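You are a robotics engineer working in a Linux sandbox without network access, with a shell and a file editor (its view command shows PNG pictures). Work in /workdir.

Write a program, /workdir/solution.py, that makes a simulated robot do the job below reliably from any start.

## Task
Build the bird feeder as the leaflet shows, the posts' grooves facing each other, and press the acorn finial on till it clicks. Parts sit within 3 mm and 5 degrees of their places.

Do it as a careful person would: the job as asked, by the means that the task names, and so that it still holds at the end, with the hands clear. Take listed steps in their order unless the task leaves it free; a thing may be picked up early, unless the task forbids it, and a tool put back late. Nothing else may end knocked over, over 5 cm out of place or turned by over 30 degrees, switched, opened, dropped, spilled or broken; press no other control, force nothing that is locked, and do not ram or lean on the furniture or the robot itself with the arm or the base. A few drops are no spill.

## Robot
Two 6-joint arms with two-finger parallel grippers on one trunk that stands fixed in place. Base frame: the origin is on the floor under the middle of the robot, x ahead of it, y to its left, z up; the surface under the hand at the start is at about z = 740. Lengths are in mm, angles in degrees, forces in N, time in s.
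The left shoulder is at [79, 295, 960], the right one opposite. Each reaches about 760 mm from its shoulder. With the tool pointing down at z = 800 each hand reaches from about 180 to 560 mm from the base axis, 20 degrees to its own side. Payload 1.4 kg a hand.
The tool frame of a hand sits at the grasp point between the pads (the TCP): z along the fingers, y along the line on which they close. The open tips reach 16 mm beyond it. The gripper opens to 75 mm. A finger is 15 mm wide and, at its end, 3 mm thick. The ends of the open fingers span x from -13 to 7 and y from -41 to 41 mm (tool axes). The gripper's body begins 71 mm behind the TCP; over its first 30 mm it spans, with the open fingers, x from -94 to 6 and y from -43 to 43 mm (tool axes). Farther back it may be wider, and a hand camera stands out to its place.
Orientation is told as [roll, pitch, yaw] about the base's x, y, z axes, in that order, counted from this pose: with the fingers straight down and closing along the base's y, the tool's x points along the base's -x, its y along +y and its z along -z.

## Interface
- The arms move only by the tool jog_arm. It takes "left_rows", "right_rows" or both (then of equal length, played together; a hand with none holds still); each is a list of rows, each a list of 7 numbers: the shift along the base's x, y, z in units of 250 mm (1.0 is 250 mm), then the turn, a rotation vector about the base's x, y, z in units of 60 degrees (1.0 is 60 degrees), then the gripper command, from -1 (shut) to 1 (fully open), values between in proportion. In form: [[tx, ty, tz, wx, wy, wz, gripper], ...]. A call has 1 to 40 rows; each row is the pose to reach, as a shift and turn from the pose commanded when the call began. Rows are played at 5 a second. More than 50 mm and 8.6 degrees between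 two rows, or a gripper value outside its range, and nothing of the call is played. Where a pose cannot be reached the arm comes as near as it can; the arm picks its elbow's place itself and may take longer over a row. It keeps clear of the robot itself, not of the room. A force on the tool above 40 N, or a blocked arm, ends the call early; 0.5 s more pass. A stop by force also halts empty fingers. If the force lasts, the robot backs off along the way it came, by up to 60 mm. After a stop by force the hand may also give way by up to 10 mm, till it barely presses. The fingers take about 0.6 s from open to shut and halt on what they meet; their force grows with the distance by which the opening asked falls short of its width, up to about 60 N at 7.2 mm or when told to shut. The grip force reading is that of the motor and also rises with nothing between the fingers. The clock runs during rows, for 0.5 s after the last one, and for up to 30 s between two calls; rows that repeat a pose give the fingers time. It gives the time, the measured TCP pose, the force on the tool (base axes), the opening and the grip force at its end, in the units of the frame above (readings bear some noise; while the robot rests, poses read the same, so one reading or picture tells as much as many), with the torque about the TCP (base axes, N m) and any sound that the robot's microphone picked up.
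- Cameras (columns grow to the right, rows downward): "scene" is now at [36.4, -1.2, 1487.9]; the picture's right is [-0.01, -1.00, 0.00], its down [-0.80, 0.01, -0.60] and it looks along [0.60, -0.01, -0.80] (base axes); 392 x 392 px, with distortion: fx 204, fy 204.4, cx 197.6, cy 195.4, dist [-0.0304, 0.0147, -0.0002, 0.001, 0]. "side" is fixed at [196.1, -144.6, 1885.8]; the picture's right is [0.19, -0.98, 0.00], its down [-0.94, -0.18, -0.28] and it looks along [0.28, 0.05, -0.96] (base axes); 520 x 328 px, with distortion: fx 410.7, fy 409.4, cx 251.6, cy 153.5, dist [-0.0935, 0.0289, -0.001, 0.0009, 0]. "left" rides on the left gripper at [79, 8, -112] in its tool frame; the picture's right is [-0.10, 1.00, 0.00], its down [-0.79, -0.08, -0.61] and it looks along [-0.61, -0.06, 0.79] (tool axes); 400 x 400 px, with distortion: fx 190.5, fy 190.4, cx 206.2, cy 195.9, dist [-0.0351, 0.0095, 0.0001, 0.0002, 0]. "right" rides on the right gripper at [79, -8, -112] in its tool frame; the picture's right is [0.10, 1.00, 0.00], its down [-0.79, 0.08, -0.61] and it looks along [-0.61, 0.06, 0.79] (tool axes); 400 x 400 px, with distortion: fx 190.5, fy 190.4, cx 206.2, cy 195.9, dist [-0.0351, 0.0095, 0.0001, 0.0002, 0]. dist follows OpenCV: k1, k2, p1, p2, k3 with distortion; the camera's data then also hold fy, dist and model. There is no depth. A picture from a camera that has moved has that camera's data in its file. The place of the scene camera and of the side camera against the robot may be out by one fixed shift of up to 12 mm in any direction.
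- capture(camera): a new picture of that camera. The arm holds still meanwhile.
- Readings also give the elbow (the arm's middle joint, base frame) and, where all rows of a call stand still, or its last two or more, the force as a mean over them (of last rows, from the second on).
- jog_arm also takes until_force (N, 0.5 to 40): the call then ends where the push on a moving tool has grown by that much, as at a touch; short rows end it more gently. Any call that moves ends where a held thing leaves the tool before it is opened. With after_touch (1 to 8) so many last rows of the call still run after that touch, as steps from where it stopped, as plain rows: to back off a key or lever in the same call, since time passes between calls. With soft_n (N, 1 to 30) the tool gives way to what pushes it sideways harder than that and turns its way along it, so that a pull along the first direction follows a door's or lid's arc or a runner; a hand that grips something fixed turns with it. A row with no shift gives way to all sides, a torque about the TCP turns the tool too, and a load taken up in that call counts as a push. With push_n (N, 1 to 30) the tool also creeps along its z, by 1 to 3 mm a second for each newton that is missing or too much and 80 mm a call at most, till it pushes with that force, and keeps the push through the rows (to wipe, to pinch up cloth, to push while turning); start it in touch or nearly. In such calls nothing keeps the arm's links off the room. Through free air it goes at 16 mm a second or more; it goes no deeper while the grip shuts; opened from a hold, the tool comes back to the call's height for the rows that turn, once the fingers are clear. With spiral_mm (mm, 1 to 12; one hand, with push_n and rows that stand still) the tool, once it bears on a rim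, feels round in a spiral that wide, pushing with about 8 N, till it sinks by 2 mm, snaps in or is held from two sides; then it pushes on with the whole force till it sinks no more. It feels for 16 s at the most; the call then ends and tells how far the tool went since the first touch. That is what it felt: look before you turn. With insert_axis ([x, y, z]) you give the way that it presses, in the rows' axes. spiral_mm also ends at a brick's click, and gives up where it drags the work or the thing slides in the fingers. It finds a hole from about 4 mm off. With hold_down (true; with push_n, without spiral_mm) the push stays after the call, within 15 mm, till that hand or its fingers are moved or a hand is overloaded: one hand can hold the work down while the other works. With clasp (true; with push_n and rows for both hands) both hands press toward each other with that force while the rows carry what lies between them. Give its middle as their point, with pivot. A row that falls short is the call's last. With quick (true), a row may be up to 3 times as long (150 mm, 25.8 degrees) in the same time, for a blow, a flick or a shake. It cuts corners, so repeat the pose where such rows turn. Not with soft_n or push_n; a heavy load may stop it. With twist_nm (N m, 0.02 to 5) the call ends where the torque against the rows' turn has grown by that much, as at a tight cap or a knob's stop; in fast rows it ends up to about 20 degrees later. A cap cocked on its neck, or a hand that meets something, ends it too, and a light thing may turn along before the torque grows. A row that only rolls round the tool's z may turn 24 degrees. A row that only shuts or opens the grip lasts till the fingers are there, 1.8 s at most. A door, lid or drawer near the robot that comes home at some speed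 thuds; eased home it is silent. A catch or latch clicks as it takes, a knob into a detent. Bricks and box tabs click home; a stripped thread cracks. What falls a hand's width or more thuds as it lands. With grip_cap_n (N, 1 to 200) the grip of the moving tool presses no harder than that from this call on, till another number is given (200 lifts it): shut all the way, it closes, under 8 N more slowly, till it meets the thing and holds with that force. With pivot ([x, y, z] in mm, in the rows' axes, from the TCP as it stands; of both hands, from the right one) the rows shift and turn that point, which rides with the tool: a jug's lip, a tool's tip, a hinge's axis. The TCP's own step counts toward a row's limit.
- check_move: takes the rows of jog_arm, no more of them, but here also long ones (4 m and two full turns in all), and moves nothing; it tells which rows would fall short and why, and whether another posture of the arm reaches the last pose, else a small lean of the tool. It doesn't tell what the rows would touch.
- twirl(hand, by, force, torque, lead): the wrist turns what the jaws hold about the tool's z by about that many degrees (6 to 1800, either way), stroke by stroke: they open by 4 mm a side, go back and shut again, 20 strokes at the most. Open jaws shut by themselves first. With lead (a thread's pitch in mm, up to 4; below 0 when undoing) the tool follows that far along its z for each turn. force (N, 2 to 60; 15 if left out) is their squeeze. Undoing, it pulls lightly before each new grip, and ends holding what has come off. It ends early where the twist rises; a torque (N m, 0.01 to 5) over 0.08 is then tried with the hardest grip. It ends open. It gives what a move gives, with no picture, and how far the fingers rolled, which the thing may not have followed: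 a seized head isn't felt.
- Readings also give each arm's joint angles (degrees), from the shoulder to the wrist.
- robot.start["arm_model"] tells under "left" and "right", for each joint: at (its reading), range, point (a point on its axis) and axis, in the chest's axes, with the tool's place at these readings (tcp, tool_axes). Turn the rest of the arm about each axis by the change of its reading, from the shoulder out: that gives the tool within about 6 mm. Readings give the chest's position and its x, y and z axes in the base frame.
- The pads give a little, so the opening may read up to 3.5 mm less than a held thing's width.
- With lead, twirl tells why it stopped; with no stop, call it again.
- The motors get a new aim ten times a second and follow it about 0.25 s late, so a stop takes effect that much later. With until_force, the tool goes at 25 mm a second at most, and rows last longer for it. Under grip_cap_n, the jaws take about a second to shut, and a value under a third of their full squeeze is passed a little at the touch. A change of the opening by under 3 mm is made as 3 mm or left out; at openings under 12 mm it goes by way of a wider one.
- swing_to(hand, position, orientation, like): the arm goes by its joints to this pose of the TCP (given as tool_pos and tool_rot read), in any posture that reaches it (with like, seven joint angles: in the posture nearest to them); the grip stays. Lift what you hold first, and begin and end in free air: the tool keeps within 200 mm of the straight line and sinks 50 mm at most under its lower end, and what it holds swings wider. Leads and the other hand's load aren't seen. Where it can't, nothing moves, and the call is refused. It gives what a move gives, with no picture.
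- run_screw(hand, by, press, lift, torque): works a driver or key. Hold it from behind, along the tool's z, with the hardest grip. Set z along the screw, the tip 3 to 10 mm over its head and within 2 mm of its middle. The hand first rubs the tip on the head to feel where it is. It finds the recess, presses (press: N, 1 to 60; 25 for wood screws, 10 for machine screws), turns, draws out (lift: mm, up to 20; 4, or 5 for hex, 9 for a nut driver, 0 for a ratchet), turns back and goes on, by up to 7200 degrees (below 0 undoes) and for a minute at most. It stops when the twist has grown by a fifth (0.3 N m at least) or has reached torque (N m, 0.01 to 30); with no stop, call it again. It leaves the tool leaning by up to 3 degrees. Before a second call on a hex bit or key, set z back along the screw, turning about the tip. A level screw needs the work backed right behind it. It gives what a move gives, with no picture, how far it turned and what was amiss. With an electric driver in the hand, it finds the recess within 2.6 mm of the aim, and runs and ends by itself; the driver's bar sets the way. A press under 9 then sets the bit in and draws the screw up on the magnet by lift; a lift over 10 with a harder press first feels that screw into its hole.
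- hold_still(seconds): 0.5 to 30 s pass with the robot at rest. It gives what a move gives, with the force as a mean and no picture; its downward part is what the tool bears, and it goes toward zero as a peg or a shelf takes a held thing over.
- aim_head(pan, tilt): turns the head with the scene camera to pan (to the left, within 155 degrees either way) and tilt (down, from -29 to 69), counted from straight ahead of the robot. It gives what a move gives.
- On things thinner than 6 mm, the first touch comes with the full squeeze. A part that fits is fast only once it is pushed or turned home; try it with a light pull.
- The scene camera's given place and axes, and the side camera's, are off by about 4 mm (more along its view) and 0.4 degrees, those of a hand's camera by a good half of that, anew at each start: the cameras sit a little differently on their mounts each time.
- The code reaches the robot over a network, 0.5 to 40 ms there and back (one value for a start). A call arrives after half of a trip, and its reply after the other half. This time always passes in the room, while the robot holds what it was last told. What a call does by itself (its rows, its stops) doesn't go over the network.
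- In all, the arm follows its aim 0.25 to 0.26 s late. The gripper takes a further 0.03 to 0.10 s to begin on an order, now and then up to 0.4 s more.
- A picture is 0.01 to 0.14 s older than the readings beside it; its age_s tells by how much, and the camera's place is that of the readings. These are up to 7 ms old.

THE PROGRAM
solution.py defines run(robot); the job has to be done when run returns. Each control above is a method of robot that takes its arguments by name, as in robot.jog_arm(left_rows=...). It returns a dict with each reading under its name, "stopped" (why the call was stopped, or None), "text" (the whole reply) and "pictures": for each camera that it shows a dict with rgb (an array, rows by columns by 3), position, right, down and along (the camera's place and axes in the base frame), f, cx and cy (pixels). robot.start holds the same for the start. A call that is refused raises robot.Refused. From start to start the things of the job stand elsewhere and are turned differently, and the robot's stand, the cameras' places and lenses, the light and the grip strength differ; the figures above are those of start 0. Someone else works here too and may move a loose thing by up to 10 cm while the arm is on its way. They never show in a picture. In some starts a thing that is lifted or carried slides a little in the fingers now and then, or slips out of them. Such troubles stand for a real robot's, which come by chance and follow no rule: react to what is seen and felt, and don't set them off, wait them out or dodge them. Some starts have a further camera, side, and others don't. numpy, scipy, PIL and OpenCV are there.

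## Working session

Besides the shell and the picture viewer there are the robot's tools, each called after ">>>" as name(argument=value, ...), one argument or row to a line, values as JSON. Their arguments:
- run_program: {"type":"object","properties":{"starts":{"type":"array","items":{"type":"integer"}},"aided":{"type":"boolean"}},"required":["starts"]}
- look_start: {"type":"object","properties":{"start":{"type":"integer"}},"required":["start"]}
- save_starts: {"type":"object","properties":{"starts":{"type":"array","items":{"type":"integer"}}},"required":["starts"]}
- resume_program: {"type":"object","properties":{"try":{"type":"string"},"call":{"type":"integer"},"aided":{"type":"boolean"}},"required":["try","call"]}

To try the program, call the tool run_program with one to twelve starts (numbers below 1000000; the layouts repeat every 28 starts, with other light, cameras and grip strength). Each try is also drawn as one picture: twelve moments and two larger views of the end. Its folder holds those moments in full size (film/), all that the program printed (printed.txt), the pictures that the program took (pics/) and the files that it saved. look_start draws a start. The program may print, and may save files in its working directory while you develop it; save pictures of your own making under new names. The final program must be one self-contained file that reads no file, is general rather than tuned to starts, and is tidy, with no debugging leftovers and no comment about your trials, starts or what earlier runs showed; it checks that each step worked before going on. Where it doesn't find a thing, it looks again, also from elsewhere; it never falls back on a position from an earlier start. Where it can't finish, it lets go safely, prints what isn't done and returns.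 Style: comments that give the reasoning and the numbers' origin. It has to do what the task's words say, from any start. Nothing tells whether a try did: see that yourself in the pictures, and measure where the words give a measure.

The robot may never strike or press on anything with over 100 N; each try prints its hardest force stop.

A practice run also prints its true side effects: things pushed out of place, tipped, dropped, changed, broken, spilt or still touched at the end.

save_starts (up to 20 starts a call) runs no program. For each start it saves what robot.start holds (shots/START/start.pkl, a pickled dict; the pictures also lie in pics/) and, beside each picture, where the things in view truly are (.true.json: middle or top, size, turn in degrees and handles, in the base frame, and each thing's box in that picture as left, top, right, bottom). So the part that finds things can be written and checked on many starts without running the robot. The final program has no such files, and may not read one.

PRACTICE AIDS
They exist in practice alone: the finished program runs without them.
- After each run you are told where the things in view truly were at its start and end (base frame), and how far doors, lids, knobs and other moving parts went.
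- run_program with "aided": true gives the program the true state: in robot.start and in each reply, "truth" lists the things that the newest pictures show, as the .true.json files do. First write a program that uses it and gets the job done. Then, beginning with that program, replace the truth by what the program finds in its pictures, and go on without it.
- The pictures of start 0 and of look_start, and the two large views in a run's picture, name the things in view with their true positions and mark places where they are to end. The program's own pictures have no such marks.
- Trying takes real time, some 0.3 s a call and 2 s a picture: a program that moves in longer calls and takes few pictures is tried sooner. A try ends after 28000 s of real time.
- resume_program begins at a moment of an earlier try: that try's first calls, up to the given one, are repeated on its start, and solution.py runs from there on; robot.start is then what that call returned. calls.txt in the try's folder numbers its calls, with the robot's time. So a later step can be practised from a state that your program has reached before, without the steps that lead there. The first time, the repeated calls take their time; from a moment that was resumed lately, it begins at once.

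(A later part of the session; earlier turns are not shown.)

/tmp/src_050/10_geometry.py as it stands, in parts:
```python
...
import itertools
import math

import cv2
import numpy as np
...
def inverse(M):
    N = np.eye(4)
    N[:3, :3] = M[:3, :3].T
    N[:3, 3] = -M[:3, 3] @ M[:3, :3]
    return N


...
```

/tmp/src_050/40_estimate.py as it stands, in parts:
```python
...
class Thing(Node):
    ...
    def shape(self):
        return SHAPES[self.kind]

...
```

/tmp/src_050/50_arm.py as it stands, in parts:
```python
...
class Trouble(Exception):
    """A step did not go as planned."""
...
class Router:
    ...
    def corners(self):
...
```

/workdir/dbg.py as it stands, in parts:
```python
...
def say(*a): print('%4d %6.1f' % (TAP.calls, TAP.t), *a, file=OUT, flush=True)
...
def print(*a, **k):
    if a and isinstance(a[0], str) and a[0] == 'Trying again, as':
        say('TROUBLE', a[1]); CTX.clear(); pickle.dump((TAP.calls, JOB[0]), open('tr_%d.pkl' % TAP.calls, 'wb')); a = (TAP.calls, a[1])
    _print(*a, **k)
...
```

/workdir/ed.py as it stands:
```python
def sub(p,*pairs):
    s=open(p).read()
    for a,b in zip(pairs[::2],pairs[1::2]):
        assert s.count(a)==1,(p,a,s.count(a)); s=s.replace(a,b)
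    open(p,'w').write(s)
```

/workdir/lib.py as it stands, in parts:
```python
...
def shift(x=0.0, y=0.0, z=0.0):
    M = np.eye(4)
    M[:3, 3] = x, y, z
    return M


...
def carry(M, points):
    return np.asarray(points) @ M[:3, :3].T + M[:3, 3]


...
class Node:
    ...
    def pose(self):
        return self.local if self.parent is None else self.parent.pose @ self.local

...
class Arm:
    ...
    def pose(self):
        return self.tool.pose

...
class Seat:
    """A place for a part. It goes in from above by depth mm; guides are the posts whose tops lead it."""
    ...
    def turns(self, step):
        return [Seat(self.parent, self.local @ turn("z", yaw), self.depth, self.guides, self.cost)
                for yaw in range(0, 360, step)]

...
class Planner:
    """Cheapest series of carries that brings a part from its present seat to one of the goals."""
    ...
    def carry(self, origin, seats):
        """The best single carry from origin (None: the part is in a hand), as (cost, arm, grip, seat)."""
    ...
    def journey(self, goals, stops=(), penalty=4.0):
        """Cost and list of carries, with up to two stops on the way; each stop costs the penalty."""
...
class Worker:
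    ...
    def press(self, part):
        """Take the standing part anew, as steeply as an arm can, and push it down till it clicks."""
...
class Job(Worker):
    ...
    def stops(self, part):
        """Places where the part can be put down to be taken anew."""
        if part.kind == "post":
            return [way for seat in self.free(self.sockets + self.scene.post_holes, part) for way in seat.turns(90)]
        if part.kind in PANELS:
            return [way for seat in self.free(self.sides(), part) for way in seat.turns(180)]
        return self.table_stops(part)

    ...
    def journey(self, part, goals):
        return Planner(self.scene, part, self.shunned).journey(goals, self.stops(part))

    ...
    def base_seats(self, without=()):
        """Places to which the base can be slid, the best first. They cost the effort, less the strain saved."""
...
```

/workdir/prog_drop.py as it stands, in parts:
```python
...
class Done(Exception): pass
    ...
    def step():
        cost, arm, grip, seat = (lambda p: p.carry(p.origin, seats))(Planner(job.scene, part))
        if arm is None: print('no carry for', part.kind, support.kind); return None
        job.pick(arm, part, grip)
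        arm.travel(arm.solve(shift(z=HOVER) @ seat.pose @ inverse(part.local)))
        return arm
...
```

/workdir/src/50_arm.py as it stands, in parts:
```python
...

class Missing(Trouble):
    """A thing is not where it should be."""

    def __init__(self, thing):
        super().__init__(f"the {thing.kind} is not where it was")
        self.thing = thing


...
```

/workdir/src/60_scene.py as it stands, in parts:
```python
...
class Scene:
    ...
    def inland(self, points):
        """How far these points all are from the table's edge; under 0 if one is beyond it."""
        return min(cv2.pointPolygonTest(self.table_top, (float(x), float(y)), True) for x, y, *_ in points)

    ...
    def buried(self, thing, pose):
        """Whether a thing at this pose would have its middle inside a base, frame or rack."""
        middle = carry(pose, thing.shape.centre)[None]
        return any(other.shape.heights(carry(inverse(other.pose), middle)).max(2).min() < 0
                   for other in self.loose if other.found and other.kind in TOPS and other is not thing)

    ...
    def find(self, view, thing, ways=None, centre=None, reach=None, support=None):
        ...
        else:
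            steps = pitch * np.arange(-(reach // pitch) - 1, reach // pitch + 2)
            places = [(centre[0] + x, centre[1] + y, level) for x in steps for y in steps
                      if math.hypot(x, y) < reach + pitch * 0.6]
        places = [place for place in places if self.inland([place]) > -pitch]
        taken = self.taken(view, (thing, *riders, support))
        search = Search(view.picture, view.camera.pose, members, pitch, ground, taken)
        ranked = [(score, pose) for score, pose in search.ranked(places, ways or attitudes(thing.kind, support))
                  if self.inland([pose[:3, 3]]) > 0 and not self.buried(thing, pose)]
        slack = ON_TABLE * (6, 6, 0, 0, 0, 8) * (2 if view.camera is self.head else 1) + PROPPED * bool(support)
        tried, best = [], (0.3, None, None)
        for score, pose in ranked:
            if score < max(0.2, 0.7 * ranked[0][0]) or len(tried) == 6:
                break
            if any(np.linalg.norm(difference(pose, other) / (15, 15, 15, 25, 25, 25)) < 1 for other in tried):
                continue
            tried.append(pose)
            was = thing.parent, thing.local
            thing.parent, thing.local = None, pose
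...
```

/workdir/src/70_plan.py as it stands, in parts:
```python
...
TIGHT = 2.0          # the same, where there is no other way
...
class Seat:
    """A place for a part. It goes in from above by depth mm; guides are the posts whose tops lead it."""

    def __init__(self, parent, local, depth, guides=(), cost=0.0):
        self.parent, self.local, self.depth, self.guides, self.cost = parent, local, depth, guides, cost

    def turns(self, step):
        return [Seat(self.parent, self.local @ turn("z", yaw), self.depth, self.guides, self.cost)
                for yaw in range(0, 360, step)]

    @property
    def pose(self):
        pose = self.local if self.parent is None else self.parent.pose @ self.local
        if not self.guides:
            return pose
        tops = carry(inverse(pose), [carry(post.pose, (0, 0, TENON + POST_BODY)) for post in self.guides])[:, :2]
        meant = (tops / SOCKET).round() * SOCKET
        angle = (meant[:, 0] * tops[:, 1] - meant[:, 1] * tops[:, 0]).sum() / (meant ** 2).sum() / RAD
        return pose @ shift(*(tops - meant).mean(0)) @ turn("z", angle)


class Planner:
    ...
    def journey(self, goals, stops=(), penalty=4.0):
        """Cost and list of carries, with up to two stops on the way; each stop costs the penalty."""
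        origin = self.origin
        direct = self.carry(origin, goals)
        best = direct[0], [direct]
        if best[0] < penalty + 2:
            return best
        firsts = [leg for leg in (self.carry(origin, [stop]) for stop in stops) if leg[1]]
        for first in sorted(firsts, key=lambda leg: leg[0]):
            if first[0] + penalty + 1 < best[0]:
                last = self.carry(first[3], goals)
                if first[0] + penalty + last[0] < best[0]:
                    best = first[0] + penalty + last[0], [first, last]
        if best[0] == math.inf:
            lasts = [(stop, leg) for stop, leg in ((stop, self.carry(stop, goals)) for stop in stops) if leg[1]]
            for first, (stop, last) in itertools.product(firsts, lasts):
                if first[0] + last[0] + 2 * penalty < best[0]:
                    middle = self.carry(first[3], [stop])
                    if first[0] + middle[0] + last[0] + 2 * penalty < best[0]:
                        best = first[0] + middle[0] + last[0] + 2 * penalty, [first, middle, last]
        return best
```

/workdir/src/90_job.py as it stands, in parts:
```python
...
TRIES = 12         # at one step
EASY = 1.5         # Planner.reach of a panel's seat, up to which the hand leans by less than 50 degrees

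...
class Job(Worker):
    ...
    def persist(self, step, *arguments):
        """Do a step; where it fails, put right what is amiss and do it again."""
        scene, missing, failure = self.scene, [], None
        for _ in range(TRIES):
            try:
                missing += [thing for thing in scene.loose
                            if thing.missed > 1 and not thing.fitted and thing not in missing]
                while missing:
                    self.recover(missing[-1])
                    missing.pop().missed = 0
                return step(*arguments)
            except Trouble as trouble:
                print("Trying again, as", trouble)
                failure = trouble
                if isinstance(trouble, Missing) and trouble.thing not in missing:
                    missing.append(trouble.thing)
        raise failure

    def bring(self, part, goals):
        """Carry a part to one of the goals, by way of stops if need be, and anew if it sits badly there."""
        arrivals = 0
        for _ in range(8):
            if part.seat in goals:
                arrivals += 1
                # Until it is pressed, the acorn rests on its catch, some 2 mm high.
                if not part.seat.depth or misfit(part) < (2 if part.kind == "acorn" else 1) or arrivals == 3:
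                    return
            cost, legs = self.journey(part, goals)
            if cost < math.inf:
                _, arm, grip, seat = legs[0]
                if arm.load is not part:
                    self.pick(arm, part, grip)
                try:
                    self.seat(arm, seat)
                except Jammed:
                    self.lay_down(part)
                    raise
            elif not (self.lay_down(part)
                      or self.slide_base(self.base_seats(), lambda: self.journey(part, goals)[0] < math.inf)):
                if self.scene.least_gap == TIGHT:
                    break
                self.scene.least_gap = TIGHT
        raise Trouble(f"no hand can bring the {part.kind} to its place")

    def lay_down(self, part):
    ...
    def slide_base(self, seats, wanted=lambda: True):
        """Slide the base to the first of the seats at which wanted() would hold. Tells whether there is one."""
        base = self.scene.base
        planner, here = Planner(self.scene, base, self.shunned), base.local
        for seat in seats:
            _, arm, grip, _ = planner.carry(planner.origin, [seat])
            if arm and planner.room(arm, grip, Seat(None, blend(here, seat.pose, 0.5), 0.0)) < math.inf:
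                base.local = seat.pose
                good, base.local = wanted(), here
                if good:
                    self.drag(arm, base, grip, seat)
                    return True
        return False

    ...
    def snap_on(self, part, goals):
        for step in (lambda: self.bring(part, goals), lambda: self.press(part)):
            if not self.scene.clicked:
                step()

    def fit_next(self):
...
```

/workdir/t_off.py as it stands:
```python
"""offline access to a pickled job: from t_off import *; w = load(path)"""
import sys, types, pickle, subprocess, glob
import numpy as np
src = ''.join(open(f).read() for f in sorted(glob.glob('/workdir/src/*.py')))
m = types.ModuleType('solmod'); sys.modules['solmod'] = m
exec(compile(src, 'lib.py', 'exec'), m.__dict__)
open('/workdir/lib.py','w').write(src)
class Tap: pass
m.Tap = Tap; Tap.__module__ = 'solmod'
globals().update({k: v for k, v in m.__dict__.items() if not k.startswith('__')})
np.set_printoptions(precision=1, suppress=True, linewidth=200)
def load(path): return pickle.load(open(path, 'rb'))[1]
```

```bash
cd /workdir && cp /tmp/clean_051.py solution.py && cmp solution.py runs/051_start192/solution.py && echo "solution.py = clean build of run 051"; head -2 runs/051_start192/calls.txt
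```

```text
solution.py = clean build of run 051
1 3.2 s jog_arm
2 7.2 s jog_arm
```

>>> resume_program(
  try="051_start192",
  call=1,
  aided=false,
)

```text
start 192: the program crashed; ended at 3 s after 0 calls; force stops 0; side effects: none; picture: runs/055_start192/film.png
truly, at the start (base frame, mm): feeder base middle [446.0, -119.0, 758.0], turned -161.0 degrees; seed cone middle [624.0, -53.0, 758.0], turned 27.0 degrees; grooved post middle [552.0, 224.0, 813.0], turned -102.0 degrees; grooved post middle [539.0, 165.0, 813.0], turned -102.0 degrees; grooved post middle [527.0, 106.0, 813.0], turned -102.0 degrees; grooved post middle [514.0, 48.0, 813.0], turned -102.0 degrees; port wall middle [339.0, 292.0, 797.0], turned 10.0 degrees; window pane middle [360.0, 174.0, 797.0], turned 10.0 degrees; port wall middle [349.0, 233.0, 797.0], turned 10.0 degrees; window pane middle [370.0, 115.0, 797.0], turned 10.0 degrees; top frame middle [344.0, -513.0, 746.0], turned -21.0 degrees; feeder roof middle [637.0, -457.0, 787.0], turned 172.0 degrees; round cupola roof middle [459.0, -290.0, 749.0], turned 83.0 degrees; acorn finial middle [272.0, -222.0, 752.0], turned 112.0 degrees; panel rack middle [354.0, 203.0, 754.0], turned -80.0 degrees; post rack middle [533.0, 136.0, 753.0], turned -102.0 degrees
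truly, at the end (base frame, mm): feeder base middle [446.0, -119.0, 758.0], turned -161.0 degrees; seed cone middle [624.0, -53.0, 758.0], turned 27.0 degrees; grooved post middle [552.0, 224.0, 813.0], turned -102.0 degrees; grooved post middle [539.0, 165.0, 813.0], turned -102.0 degrees; grooved post middle [527.0, 106.0, 813.0], turned -102.0 degrees; grooved post middle [514.0, 48.0, 813.0], turned -102.0 degrees; port wall middle [339.0, 292.0, 797.0], turned 10.0 degrees; window pane middle [360.0, 174.0, 797.0], turned 10.0 degrees; port wall middle [349.0, 233.0, 797.0], turned 10.0 degrees; window pane middle [370.0, 115.0, 797.0], turned 10.0 degrees; top frame middle [344.0, -513.0, 746.0], turned -21.0 degrees; feeder roof middle [637.0, -457.0, 787.0], turned 172.0 degrees; round cupola roof middle [459.0, -290.0, 749.0], turned 83.0 degrees; acorn finial middle [272.0, -222.0, 752.0], turned 112.0 degrees; panel rack middle [354.0, 203.0, 754.0], turned -80.0 degrees; post rack middle [533.0, 136.0, 753.0], turned -102.0 degrees
Traceback (most recent call last):
  File "solution.py", line 2534, in run
    job = Job(robot)
  File "solution.py", line 2267, in __init__
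    super().__init__(robot)
    ~~~~~~~~~~~~~~~~^^^^^^^
  File "solution.py", line 1930, in __init__
    self.robot, self.scene = robot, Scene(robot)
                                    ~~~~~^^^^^^^
  File "solution.py", line 1298, in __init__
    self.left, self.right = self.arms = Arm(self, "left", 1), Arm(self, "right", -1)
                                        ~~~^^^^^^^^^^^^^^^^^
  File "solution.py", line 1058, in __init__
    self.mount = inverse(self.aim) @ Picture(start["pictures"][name]).reported
                                             ~~~~~~~~~~~~~~~~~^^^^^^
KeyError: 'left'
```

```bash
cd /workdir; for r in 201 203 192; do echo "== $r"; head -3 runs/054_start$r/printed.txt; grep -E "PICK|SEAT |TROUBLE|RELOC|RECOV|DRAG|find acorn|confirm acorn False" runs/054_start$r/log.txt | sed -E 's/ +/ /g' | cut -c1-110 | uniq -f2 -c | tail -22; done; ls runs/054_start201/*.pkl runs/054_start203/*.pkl
```

```text
== 201
46 upright [ 401. -221.] found off by 0 mm 0 deg in 8 calls
no way 0
70 upright [529. 140.] found off by 22 mm 62 deg in 8 calls
      1  3 5.9 find acorn True [ 559.7 -268.5 751.5] -80
      1  15 40.3 find acorn True [ 563.2 -272.6 751.5] 94
      1  15 40.3 PICK acorn right tilt 88 [ 563.2 -272.6 751.5]
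      1  25 82.2 SEAT acorn [ 389. -484.4 750.9]
      1  32 101.3 PICK acorn right tilt 53 [ 378.4 -499. 753.9]
      1  39 113.8 SEAT acorn [ 400. -220. 740.]
      1  46 129.5 RECOVER acorn 0
      1  47 132.8 RELOCATE acorn
      1  49 136.8 find acorn True [ 400.5 -220. 758. ] -0
      1  51 142.4 find acorn True [ 400.4 -220.5 758. ] 0
      1  54 155.3 find acorn True [ 400.4 -220.6 758. ] -0
      1  54 155.3 PICK acorn left tilt 35 [ 400.4 -220.6 758. ]
      1  63 195.2 SEAT acorn [530. 140. 740.]
      1  70 210.7 RECOVER acorn 0
      1  73 215.3 find acorn True [517.2 150.9 773. ] -47
      1  78 229.1 confirm acorn False 132/0.48/0.60/6 
      1  78 229.1 PICK acorn left tilt 72 [517.4 148. 770. ]
      1  81 241.0 confirm acorn False 115/0.53/0.68/1 
      1  81 241.0 TROUBLE the acorn is not where it was
      1  81 241.0 RECOVER acorn 0
      1  84 245.8 find acorn True [520.6 148.6 773. ] 1
     11  89 259.9 TROUBLE no hand can bring the acorn to its place
== 203
49 upright [560. 140.] found off by 33 mm 77 deg in 10 calls
62 the acorn is not where it was
70 no hand can bring the acorn to its place
      1  3 7.4 find acorn True [284.4 61.8 751.5] 42
      1  14 36.9 find acorn True [291.3 68. 751.5] -136
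      1  14 36.9 PICK acorn right tilt 88 [291.3 68. 751.5]
      1  27 93.9 SEAT acorn [ 420. -162. 750.9]
      1  34 109.8 PICK acorn right tilt 53 [ 420.6 -179.9 754. ]
      1  42 123.5 SEAT acorn [560. 140. 740.]
      1  49 140.8 RECOVER acorn 0
      1  53 153.6 find acorn True [531.3 155.5 779.2] -12
      1  59 168.7 confirm acorn False 125/0.43/0.24/0 
      1  59 168.7 PICK acorn left tilt 72 [535.5 147.4 775.6]
      1  62 180.7 confirm acorn False 111/0.41/0.59/3 
      1  62 180.7 TROUBLE the acorn is not where it was
      1  62 180.7 RECOVER acorn 0
      1  63 183.6 RELOCATE acorn
      1  65 188.2 find acorn True [559.3 138.7 758. ] 0
      1  67 194.6 find acorn True [559.4 139.9 758. ] -1
      1  70 208.6 find acorn True [559.3 139.8 758. ] -0
      4  70 208.6 TROUBLE no hand can bring the acorn to its place
== 192
55 upright [512. 400.] found off by 4 mm 0 deg in 8 calls
no way 0
79 upright [399.  23.] found off by 2 mm 2 deg in 28 calls
      1  19 53.6 find acorn True [ 278.7 -230. 751.5] 111
      1  19 53.6 PICK acorn right tilt 83 [ 278.7 -230. 751.5]
      1  30 110.3 SEAT acorn [ 300. -238. 750.9]
      1  36 122.3 PICK acorn left tilt 38 [ 294.9 -220.1 754.8]
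      1  47 148.7 SEAT acorn [510. 400. 740.]
      1  55 180.2 RECOVER acorn 0
      1  56 182.4 RELOCATE acorn
      1  58 186.4 find acorn True [516.8 401.2 758. ] 0
      1  60 190.2 find acorn True [510. 398.7 758. ] 1
      1  63 199.5 find acorn True [514.9 402.3 758. ] -0
      1  63 199.5 PICK acorn left tilt 15 [514.9 402.3 758. ]
      1  72 241.9 SEAT acorn [400. 20. 740.]
      1  79 260.9 RECOVER acorn 0
      1  83 275.4 find acorn True [404.6 -19.6 773.5] -81
      1  85 277.8 confirm acorn False 83/0.55/0.16/4 
      1  88 288.6 confirm acorn False 154/0.31/0.00/3 
      1  90 291.1 find acorn False [405.1 -19.6 773.4] -81
      1  93 303.5 find acorn True [350.4 -17.6 772.2] 95
      1  95 308.0 confirm acorn False 105/0.29/0.20/4 
      1  99 323.2 confirm acorn False 140/0.15/0.00/0 
      1  101 326.1 find acorn True [405.9 28.2 774.7] -2
      1  107 344.2 PICK acorn left tilt 15 [397.9 22.7 758.6]
runs/054_start201/ck_00.pkl
runs/054_start201/tr_81.pkl
runs/054_start201/tr_89.pkl
runs/054_start203/ck_00.pkl
runs/054_start203/tr_62.pkl
runs/054_start203/tr_70.pkl
```

```bash
cd /workdir && cat > /tmp/a.py <<'E'
import sys,glob; sys.path.insert(0,'/workdir')
from t_off import *
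import time
for r in (201,203):
    w=load(sorted(glob.glob('/workdir/runs/054_start%d/tr_*.pkl'%r))[-1]); sc=w.scene; a=sc.acorn
    print(r,a.middle,a.pose[2,2],[x.load and x.load.kind for x in sc.arms])
    t=time.time(); stops=w.stops(a); print('stops',len(stops),'%.1f s'%(time.time()-t))
    p=Planner(sc,a); t=time.time(); print('pick',p.carry(p.origin,[p.origin] if p.origin else stops)[0],'%.1f s'%(time.time()-t))
    goals=Seat(sc.base,shift(z=212.),10.).turns(15)
    t=time.time(); j=Planner(sc,a).journey(goals,stops); print('to the pin',j[0],len(j[1]),'%.1f s'%(time.time()-t))
    t=time.time(); print('base seats',len(w.base_seats()),'%.1f s'%(time.time()-t))
E
timeout 500 python3 /tmp/a.py
```

```text
201 [528.4 140.2 757.9] 0.9999656673559543 [None, None]
stops 192 0.1 s
pick 0.7142361351020478 0.2 s
to the pin 0.9481856996308673 1 0.7 s
base seats 24 1.3 s
203 [559.3 139.8 758. ] 0.9999999996414339 [None, None]
stops 190 0.1 s
pick 0.7201246957145433 0.1 s
to the pin 1.2123513982275975 1 0.5 s
base seats 82 3.6 s
```

```bash
cd /workdir && python3 - <<'E'
from ed import sub
sub('src/60_scene.py',
'''                  if self.inland([pose[:3, 3]]) > 0 and not self.buried(thing, pose)]
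''','''                  if self.inland([pose[:3, 3]]) > 0 and not self.buried(thing, pose)
                  and (support is None or support.is_under(carry(pose, thing.shape.centre)))]
''')
sub('src/40_estimate.py',
'''    @property
    def root(self):''','''    def is_under(self, point):
        """Whether a point lies over the thing, or within 10 mm of that."""
        return (np.abs(carry(inverse(self.pose), point)) < self.shape.corners.max(0) + 10)[:2].all()

    @property
    def root(self):''')
sub('src/70_plan.py',
'''        if best[0] == math.inf:
            lasts''','''        if firsts and best[0] == math.inf:
            lasts''')
sub('src/50_arm.py',
'''class Missing(Trouble):''','''class Stranded(Trouble):
    """There is no way to bring a part to its place, so it is no use trying again."""


class Missing(Trouble):''')
sub('src/90_job.py',
'''            except Trouble as trouble:
                print("Trying again, as", trouble)''','''            except Stranded:
                raise
            except Trouble as trouble:
                print("Trying again, as", trouble)''',
'''                if self.scene.least_gap == TIGHT:
                    break
                self.scene.least_gap = TIGHT
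        raise Trouble(f"no hand can bring the {part.kind} to its place")
''','''                if self.scene.least_gap == TIGHT:
                    raise Stranded(f"no hand can bring the {part.kind} to its place")
                self.scene.least_gap = TIGHT
        raise Trouble(f"the {part.kind} gets no nearer to its place")
''',
'''        planner, here = Planner(self.scene, base, self.shunned), base.local
        for seat in seats:
''','''        planner, here = Planner(self.scene, base, self.shunned), base.local
        end = time.process_time() + PATIENCE
        for seat in itertools.takewhile(lambda _: time.process_time() < end, seats):
''',
'''EASY = 1.5 ''','''PATIENCE = 300.0   # seconds of search for a place for the base; trying every place could take hours
EASY = 1.5 ''',
'''        for step in (lambda: self.bring(part, goals), lambda: self.press(part)):
            if not self.scene.clicked:
                step()
''','''        """Set a part on its pin and press it. Once it has clicked, pulling at it would lift the roof."""
        if not self.scene.clicked:
            self.bring(part, goals)
        if not self.scene.clicked:
            self.press(part)
''')
sub('src/10_geometry.py','import math\n','import math\nimport time\n')
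E
cat > prog_perch.py <<'E'
_misfit = misfit; FAKED = []
def misfit(part):
    if part.kind == 'acorn' and sys._getframe(1).f_code.co_name == 'bring' and not FAKED:
        FAKED.append(1); say('RECOVER faked perch'); return 3.0
    return _misfit(part)
E
cat prog.py >> prog_perch.py; ./build.sh dbg.py prog_perch.py; python3 /tmp/unused.py; diff -ru /tmp/src_050 src | grep -E '^[+-]' | wc -l
```

```text
never read: ['run']
long lines []
136
```

>>> run_program(
  starts=[197,201,134,141,159,169,172,191],
  aided=false,
)

```text
start 197: the program ran to its end; ended at 762 s after 370 calls; force stops 0; side effects: none; picture: runs/056_start197/film.png
truly, at the start (base frame, mm): feeder base middle [420.0, -60.0, 758.0], turned -1.0 degrees; seed cone middle [570.0, 86.0, 758.0], turned -31.0 degrees; grooved post middle [475.0, 438.0, 813.0], turned -76.0 degrees; grooved post middle [490.0, 380.0, 813.0], turned -76.0 degrees; grooved post middle [504.0, 322.0, 813.0], turned -76.0 degrees; grooved post middle [519.0, 264.0, 813.0], turned -76.0 degrees; port wall middle [356.0, 350.0, 797.0], turned -4.0 degrees; window pane middle [348.0, 230.0, 797.0], turned -4.0 degrees; port wall middle [352.0, 290.0, 797.0], turned -4.0 degrees; window pane middle [343.0, 170.0, 797.0], turned -4.0 degrees; top frame middle [400.0, -289.0, 746.0], turned 5.0 degrees; feeder roof middle [678.0, -262.0, 787.0], turned 72.0 degrees; round cupola roof middle [613.0, -87.0, 749.0], turned 11.0 degrees; acorn finial middle [620.0, 3.0, 752.0], turned -60.0 degrees; panel rack middle [350.0, 260.0, 754.0], turned -94.0 degrees; post rack middle [497.0, 351.0, 753.0], turned -76.0 degrees
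truly, at the end (base frame, mm): feeder base middle [420.0, -60.0, 758.0], turned -1.0 degrees; seed cone middle [421.0, -60.0, 782.0], turned -55.0 degrees; grooved post middle [371.0, -9.0, 811.0], turned -91.0 degrees; grooved post middle [369.0, -110.0, 811.0], turned -1.0 degrees; grooved post middle [471.0, -11.0, 811.0], turned 179.0 degrees; grooved post middle [470.0, -112.0, 811.0], turned 89.0 degrees; port wall middle [370.0, -60.0, 813.0], turned -91.0 degrees; window pane middle [421.0, -10.0, 813.0], turned -1.0 degrees; port wall middle [470.0, -62.0, 813.0], turned -91.0 degrees; window pane middle [420.0, -110.0, 813.0], turned -1.0 degrees; top frame middle [420.0, -61.0, 870.0], turned -1.0 degrees; feeder roof middle [420.0, -62.0, 915.0], turned 89.0 degrees; round cupola roof middle [420.0, -62.0, 943.0], turned 54.0 degrees; acorn finial middle [420.0, -62.0, 970.0], turned -165.0 degrees; panel rack middle [350.0, 260.0, 754.0], turned -94.0 degrees; post rack middle [497.0, 351.0, 753.0], turned -76.0 degrees
203 the pane is not where it was
The feeder is built, and the acorn has clicked.
calls 370 pics 103 sim 762 real 956 cpu 54

start 201: the program ran to its end; ended at 844 s after 424 calls; force stops 0; side effects: none; picture: runs/056_start201/film.png
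truly, at the start (base frame, mm): feeder base middle [409.0, -7.0, 758.0], turned -152.0 degrees; seed cone middle [509.0, -185.0, 758.0], turned 19.0 degrees; grooved post middle [634.0, 346.0, 813.0], turned -87.0 degrees; grooved post middle [638.0, 286.0, 813.0], turned -87.0 degrees; grooved post middle [641.0, 226.0, 813.0], turned -87.0 degrees; grooved post middle [645.0, 166.0, 813.0], turned -87.0 degrees; port wall middle [466.0, 406.0, 797.0], turned -4.0 degrees; window pane middle [457.0, 286.0, 797.0], turned -4.0 degrees; port wall middle [461.0, 346.0, 797.0], turned -4.0 degrees; window pane middle [453.0, 226.0, 797.0], turned -4.0 degrees; top frame middle [347.0, -341.0, 746.0], turned 179.0 degrees; feeder roof middle [562.0, -425.0, 787.0], turned -88.0 degrees; round cupola roof middle [604.0, -55.0, 749.0], turned -92.0 degrees; acorn finial middle [566.0, -273.0, 752.0], turned 94.0 degrees; panel rack middle [459.0, 316.0, 754.0], turned -94.0 degrees
truly, at the end (base frame, mm): feeder base middle [408.0, -7.0, 758.0], turned -152.0 degrees; seed cone middle [408.0, -7.0, 782.0], turned 36.0 degrees; grooved post middle [340.0, 14.0, 811.0], turned -62.0 degrees; grooved post middle [429.0, 61.0, 811.0], turned -152.0 degrees; grooved post middle [388.0, -75.0, 811.0], turned 28.0 degrees; grooved post middle [476.0, -28.0, 811.0], turned 118.0 degrees; port wall middle [432.0, -52.0, 813.0], turned 28.0 degrees; window pane middle [365.0, -31.0, 813.0], turned -62.0 degrees; port wall middle [384.0, 37.0, 813.0], turned 28.0 degrees; window pane middle [453.0, 16.0, 813.0], turned -62.0 degrees; top frame middle [408.0, -7.0, 870.0], turned -152.0 degrees; feeder roof middle [407.0, -7.0, 915.0], turned -62.0 degrees; round cupola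 roof middle [407.0, -7.0, 943.0], turned -69.0 degrees; acorn finial middle [407.0, -7.0, 970.0], turned -63.0 degrees; panel rack middle [459.0, 316.0, 754.0], turned -94.0 degrees
355 the right arm cannot reach
The feeder is built, and the acorn has clicked.
calls 424 pics 115 sim 844 real 1086 cpu 66

start 134: the program ran to its end; ended at 2534 s after 906 calls; force stops 0; side effects: feeder finial on the floor; picture: runs/056_start134/film.png
truly, at the start (base frame, mm): feeder base middle [559.0, -67.0, 758.0], turned -94.0 degrees; seed cone middle [367.0, -186.0, 758.0], turned 100.0 degrees; grooved post middle [566.0, 259.0, 813.0], turned -93.0 degrees; grooved post middle [563.0, 199.0, 813.0], turned -93.0 degrees; grooved post middle [560.0, 139.0, 813.0], turned -93.0 degrees; grooved post middle [557.0, 79.0, 813.0], turned -93.0 degrees; port wall middle [413.0, 341.0, 797.0], turned -3.0 degrees; window pane middle [407.0, 222.0, 797.0], turned -3.0 degrees; port wall middle [410.0, 282.0, 797.0], turned -3.0 degrees; window pane middle [404.0, 162.0, 797.0], turned -3.0 degrees; top frame middle [420.0, -390.0, 746.0], turned -75.0 degrees; feeder roof middle [637.0, -499.0, 787.0], turned 140.0 degrees; round cupola roof middle [457.0, -235.0, 749.0], turned 14.0 degrees; acorn finial middle [391.0, -117.0, 752.0], turned -50.0 degrees; panel rack middle [409.0, 252.0, 754.0], turned -93.0 degrees; post rack middle [561.0, 169.0, 753.0], turned -93.0 degrees
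truly, at the end (base frame, mm): feeder base middle [491.0, -69.0, 758.0], turned -110.0 degrees; seed cone middle [490.0, -69.0, 782.0], turned 82.0 degrees; grooved post middle [461.0, -5.0, 811.0], turned -111.0 degrees; grooved post middle [426.0, -99.0, 811.0], turned -21.0 degrees; grooved post middle [520.0, -134.0, 811.0], turned 69.0 degrees; grooved post middle [555.0, -40.0, 811.0], turned 160.0 degrees; port wall middle [538.0, -86.0, 813.0], turned 70.0 degrees; window pane middle [509.0, -23.0, 813.0], turned -21.0 degrees; port wall middle [444.0, -51.0, 813.0], turned -110.0 degrees; top frame middle [491.0, -70.0, 870.0], turned -20.0 degrees; feeder roof middle [491.0, -70.0, 915.0], turned -111.0 degrees; round cupola roof middle [491.0, -70.0, 943.0], turned 45.0 degrees; acorn finial middle [-165.0, -455.0, 12.0], turned -49.0 degrees; panel rack middle [408.0, 252.0, 754.0], turned -93.0 degrees
53 the acorn is not where it was
350 the cupola is not where it was
401 the acorn is not where it was
448 the acorn is not to be found
493 the acorn is not to be found
539 the acorn is not to be found
586 the acorn is not to be found
631 the acorn is not to be found
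677 the acorn is not to be found
723 the acorn is not to be found
769 the acorn is not to be found
815 the acorn is not to be found
860 the acorn is not to be found
905 the acorn is not to be found
Giving up, as the acorn is not to be found. Not done: acorn
calls 906 pics 298 sim 2534 real 2078 cpu 177

start 141: the program ran to its end; ended at 775 s after 377 calls; force stops 0; side effects: none; picture: runs/056_start141/film.png
truly, at the start (base frame, mm): feeder base middle [420.0, -60.0, 758.0], turned -1.0 degrees; seed cone middle [570.0, 86.0, 758.0], turned -31.0 degrees; grooved post middle [475.0, 438.0, 813.0], turned -76.0 degrees; grooved post middle [490.0, 380.0, 813.0], turned -76.0 degrees; grooved post middle [504.0, 322.0, 813.0], turned -76.0 degrees; grooved post middle [519.0, 264.0, 813.0], turned -76.0 degrees; port wall middle [356.0, 350.0, 797.0], turned -4.0 degrees; window pane middle [348.0, 230.0, 797.0], turned -4.0 degrees; port wall middle [352.0, 290.0, 797.0], turned -4.0 degrees; window pane middle [343.0, 170.0, 797.0], turned -4.0 degrees; top frame middle [400.0, -289.0, 746.0], turned 5.0 degrees; feeder roof middle [678.0, -262.0, 787.0], turned 72.0 degrees; round cupola roof middle [613.0, -87.0, 749.0], turned 11.0 degrees; acorn finial middle [620.0, 3.0, 752.0], turned -60.0 degrees; panel rack middle [350.0, 260.0, 754.0], turned -94.0 degrees; post rack middle [497.0, 351.0, 753.0], turned -76.0 degrees
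truly, at the end (base frame, mm): feeder base middle [420.0, -60.0, 758.0], turned -1.0 degrees; seed cone middle [420.0, -60.0, 782.0], turned -55.0 degrees; grooved post middle [371.0, -9.0, 811.0], turned -91.0 degrees; grooved post middle [369.0, -110.0, 811.0], turned -1.0 degrees; grooved post middle [471.0, -11.0, 811.0], turned 179.0 degrees; grooved post middle [469.0, -112.0, 811.0], turned 89.0 degrees; port wall middle [370.0, -60.0, 813.0], turned -91.0 degrees; window pane middle [420.0, -10.0, 813.0], turned -1.0 degrees; port wall middle [471.0, -62.0, 813.0], turned -91.0 degrees; window pane middle [418.0, -111.0, 813.0], turned -1.0 degrees; top frame middle [420.0, -61.0, 870.0], turned -1.0 degrees; feeder roof middle [419.0, -61.0, 915.0], turned 88.0 degrees; round cupola roof middle [419.0, -61.0, 943.0], turned 51.0 degrees; acorn finial middle [419.0, -61.0, 970.0], turned -166.0 degrees; panel rack middle [350.0, 260.0, 754.0], turned -94.0 degrees; post rack middle [497.0, 351.0, 753.0], turned -76.0 degrees
208 the pane is not where it was
The feeder is built, and the acorn has clicked.
calls 377 pics 104 sim 775 real 954 cpu 56

start 159: the program ran to its end; ended at 777 s after 365 calls; force stops 0; side effects: none; picture: runs/056_start159/film.png
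truly, at the start (base frame, mm): feeder base middle [400.0, -40.0, 758.0], turned 76.0 degrees; seed cone middle [558.0, 64.0, 758.0], turned -74.0 degrees; grooved post middle [569.0, 403.0, 813.0], turned -72.0 degrees; grooved post middle [587.0, 346.0, 813.0], turned -72.0 degrees; grooved post middle [606.0, 289.0, 813.0], turned -72.0 degrees; grooved post middle [624.0, 232.0, 813.0], turned -72.0 degrees; port wall middle [409.0, 325.0, 797.0], turned -4.0 degrees; window pane middle [400.0, 205.0, 797.0], turned -4.0 degrees; port wall middle [405.0, 265.0, 797.0], turned -4.0 degrees; window pane middle [396.0, 145.0, 797.0], turned -4.0 degrees; top frame middle [385.0, -416.0, 746.0], turned 0.0 degrees; feeder roof middle [569.0, -341.0, 787.0], turned -71.0 degrees; round cupola roof middle [610.0, -65.0, 749.0], turned 54.0 degrees; acorn finial middle [322.0, -197.0, 752.0], turned 22.0 degrees; panel rack middle [402.0, 235.0, 754.0], turned -94.0 degrees; post rack middle [596.0, 318.0, 753.0], turned -72.0 degrees
truly, at the end (base frame, mm): feeder base middle [400.0, -40.0, 758.0], turned 76.0 degrees; seed cone middle [400.0, -40.0, 782.0], turned -129.0 degrees; grooved post middle [340.0, -77.0, 811.0], turned -14.0 degrees; grooved post middle [437.0, -100.0, 811.0], turned 77.0 degrees; grooved post middle [461.0, -3.0, 811.0], turned 166.0 degrees; grooved post middle [364.0, 21.0, 811.0], turned -104.0 degrees; port wall middle [352.0, -27.0, 813.0], turned -103.0 degrees; window pane middle [412.0, 9.0, 813.0], turned -14.0 degrees; port wall middle [449.0, -51.0, 813.0], turned -104.0 degrees; window pane middle [388.0, -89.0, 813.0], turned -14.0 degrees; top frame middle [400.0, -40.0, 870.0], turned 76.0 degrees; feeder roof middle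 [400.0, -41.0, 915.0], turned -14.0 degrees; round cupola roof middle [400.0, -41.0, 943.0], turned 36.0 degrees; acorn finial middle [400.0, -41.0, 970.0], turned 146.0 degrees; panel rack middle [402.0, 235.0, 754.0], turned -94.0 degrees
The feeder is built, and the acorn has clicked.
calls 365 pics 102 sim 777 real 984 cpu 58

start 169: the program ran to its end; ended at 719 s after 360 calls; force stops 0; side effects: none; picture: runs/056_start169/film.png
truly, at the start (base frame, mm): feeder base middle [420.0, -60.0, 758.0], turned -1.0 degrees; seed cone middle [570.0, 86.0, 758.0], turned -31.0 degrees; grooved post middle [475.0, 438.0, 813.0], turned -76.0 degrees; grooved post middle [490.0, 380.0, 813.0], turned -76.0 degrees; grooved post middle [504.0, 322.0, 813.0], turned -76.0 degrees; grooved post middle [519.0, 264.0, 813.0], turned -76.0 degrees; port wall middle [356.0, 350.0, 797.0], turned -4.0 degrees; window pane middle [348.0, 230.0, 797.0], turned -4.0 degrees; port wall middle [352.0, 290.0, 797.0], turned -4.0 degrees; window pane middle [343.0, 170.0, 797.0], turned -4.0 degrees; top frame middle [400.0, -289.0, 746.0], turned 5.0 degrees; feeder roof middle [678.0, -262.0, 787.0], turned 72.0 degrees; round cupola roof middle [613.0, -86.0, 749.0], turned 11.0 degrees; acorn finial middle [620.0, 3.0, 752.0], turned -60.0 degrees; panel rack middle [350.0, 260.0, 754.0], turned -94.0 degrees; post rack middle [497.0, 351.0, 753.0], turned -76.0 degrees
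truly, at the end (base frame, mm): feeder base middle [420.0, -60.0, 758.0], turned -1.0 degrees; seed cone middle [420.0, -60.0, 782.0], turned -53.0 degrees; grooved post middle [371.0, -9.0, 811.0], turned -91.0 degrees; grooved post middle [369.0, -109.0, 811.0], turned -1.0 degrees; grooved post middle [471.0, -11.0, 811.0], turned 179.0 degrees; grooved post middle [469.0, -111.0, 811.0], turned 88.0 degrees; port wall middle [470.0, -60.0, 813.0], turned -91.0 degrees; window pane middle [422.0, -9.0, 813.0], turned -1.0 degrees; port wall middle [370.0, -58.0, 813.0], turned -91.0 degrees; window pane middle [420.0, -110.0, 813.0], turned -1.0 degrees; top frame middle [421.0, -59.0, 870.0], turned -1.0 degrees; feeder roof middle [421.0, -59.0, 915.0], turned 89.0 degrees; round cupola roof middle [421.0, -59.0, 943.0], turned 48.0 degrees; acorn finial middle [421.0, -59.0, 970.0], turned -166.0 degrees; panel rack middle [350.0, 260.0, 754.0], turned -94.0 degrees; post rack middle [497.0, 351.0, 753.0], turned -76.0 degrees
The feeder is built, and the acorn has clicked.
calls 360 pics 100 sim 719 real 922 cpu 52

start 172: the program ran to its end; ended at 774 s after 377 calls; force stops 0; side effects: none; picture: runs/056_start172/film.png
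truly, at the start (base frame, mm): feeder base middle [446.0, -40.0, 758.0], turned -1.0 degrees; seed cone middle [628.0, -173.0, 758.0], turned -121.0 degrees; grooved post middle [606.0, 275.0, 813.0], turned -78.0 degrees; grooved post middle [619.0, 216.0, 813.0], turned -78.0 degrees; grooved post middle [631.0, 158.0, 813.0], turned -78.0 degrees; grooved post middle [643.0, 99.0, 813.0], turned -78.0 degrees; port wall middle [376.0, 327.0, 797.0], turned -10.0 degrees; window pane middle [355.0, 208.0, 797.0], turned -10.0 degrees; port wall middle [365.0, 267.0, 797.0], turned -10.0 degrees; window pane middle [345.0, 149.0, 797.0], turned -10.0 degrees; top frame middle [459.0, -355.0, 746.0], turned -112.0 degrees; feeder roof middle [716.0, -363.0, 787.0], turned -126.0 degrees; round cupola roof middle [361.0, -196.0, 749.0], turned -124.0 degrees; acorn finial middle [592.0, -41.0, 752.0], turned -1.0 degrees; panel rack middle [360.0, 238.0, 754.0], turned -100.0 degrees; post rack middle [625.0, 187.0, 753.0], turned -78.0 degrees
truly, at the end (base frame, mm): feeder base middle [446.0, -40.0, 758.0], turned -1.0 degrees; seed cone middle [446.0, -41.0, 782.0], turned -86.0 degrees; grooved post middle [496.0, -91.0, 811.0], turned 88.0 degrees; grooved post middle [498.0, 9.0, 811.0], turned 179.0 degrees; grooved post middle [395.0, -89.0, 811.0], turned -1.0 degrees; grooved post middle [397.0, 11.0, 811.0], turned -90.0 degrees; window pane middle [448.0, 11.0, 813.0], turned -1.0 degrees; port wall middle [396.0, -38.0, 813.0], turned -91.0 degrees; window pane middle [446.0, -89.0, 813.0], turned -1.0 degrees; top frame middle [447.0, -40.0, 870.0], turned -91.0 degrees; feeder roof middle [447.0, -40.0, 915.0], turned -91.0 degrees; round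 cupola roof middle [447.0, -40.0, 943.0], turned -165.0 degrees; acorn finial middle [447.0, -40.0, 970.0], turned 131.0 degrees; panel rack middle [360.0, 238.0, 754.0], turned -100.0 degrees
The feeder is built, and the acorn has clicked.
calls 377 pics 100 sim 774 real 1099 cpu 58

start 191: the program ran to its end; ended at 706 s after 347 calls; force stops 0; side effects: none; picture: runs/056_start191/film.png
truly, at the start (base frame, mm): feeder base middle [376.0, 0.0, 758.0], turned 110.0 degrees; seed cone middle [570.0, -77.0, 758.0], turned 101.0 degrees; grooved post middle [557.0, 376.0, 813.0], turned -83.0 degrees; grooved post middle [564.0, 316.0, 813.0], turned -83.0 degrees; grooved post middle [572.0, 256.0, 813.0], turned -83.0 degrees; grooved post middle [579.0, 197.0, 813.0], turned -83.0 degrees; port wall middle [365.0, 375.0, 797.0], turned 19.0 degrees; window pane middle [405.0, 261.0, 797.0], turned 19.0 degrees; port wall middle [385.0, 318.0, 797.0], turned 19.0 degrees; window pane middle [425.0, 205.0, 797.0], turned 19.0 degrees; top frame middle [319.0, -384.0, 746.0], turned 4.0 degrees; feeder roof middle [504.0, -349.0, 787.0], turned 80.0 degrees; round cupola roof middle [538.0, 57.0, 749.0], turned 2.0 degrees; acorn finial middle [639.0, -67.0, 752.0], turned 54.0 degrees; panel rack middle [395.0, 290.0, 754.0], turned -71.0 degrees; post rack middle [568.0, 286.0, 753.0], turned -83.0 degrees
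truly, at the end (base frame, mm): feeder base middle [376.0, 0.0, 758.0], turned 110.0 degrees; seed cone middle [376.0, 0.0, 782.0], turned 110.0 degrees; grooved post middle [312.0, 30.0, 811.0], turned -68.0 degrees; grooved post middle [406.0, 64.0, 811.0], turned -160.0 degrees; grooved post middle [346.0, -65.0, 811.0], turned 19.0 degrees; grooved post middle [441.0, -30.0, 811.0], turned 110.0 degrees; port wall middle [393.0, -48.0, 813.0], turned 20.0 degrees; window pane middle [330.0, -18.0, 813.0], turned -70.0 degrees; port wall middle [359.0, 47.0, 813.0], turned 20.0 degrees; window pane middle [424.0, 16.0, 813.0], turned -70.0 degrees; top frame middle [376.0, -1.0, 870.0], turned 20.0 degrees; feeder roof middle [376.0, -1.0, 915.0], turned 110.0 degrees; round cupola roof middle [376.0, 0.0, 943.0], turned 23.0 degrees; acorn finial middle [376.0, -1.0, 970.0], turned 154.0 degrees; panel rack middle [395.0, 290.0, 754.0], turned -71.0 degrees
The feeder is built, and the acorn has clicked.
calls 347 pics 97 sim 706 real 864 cpu 52
```

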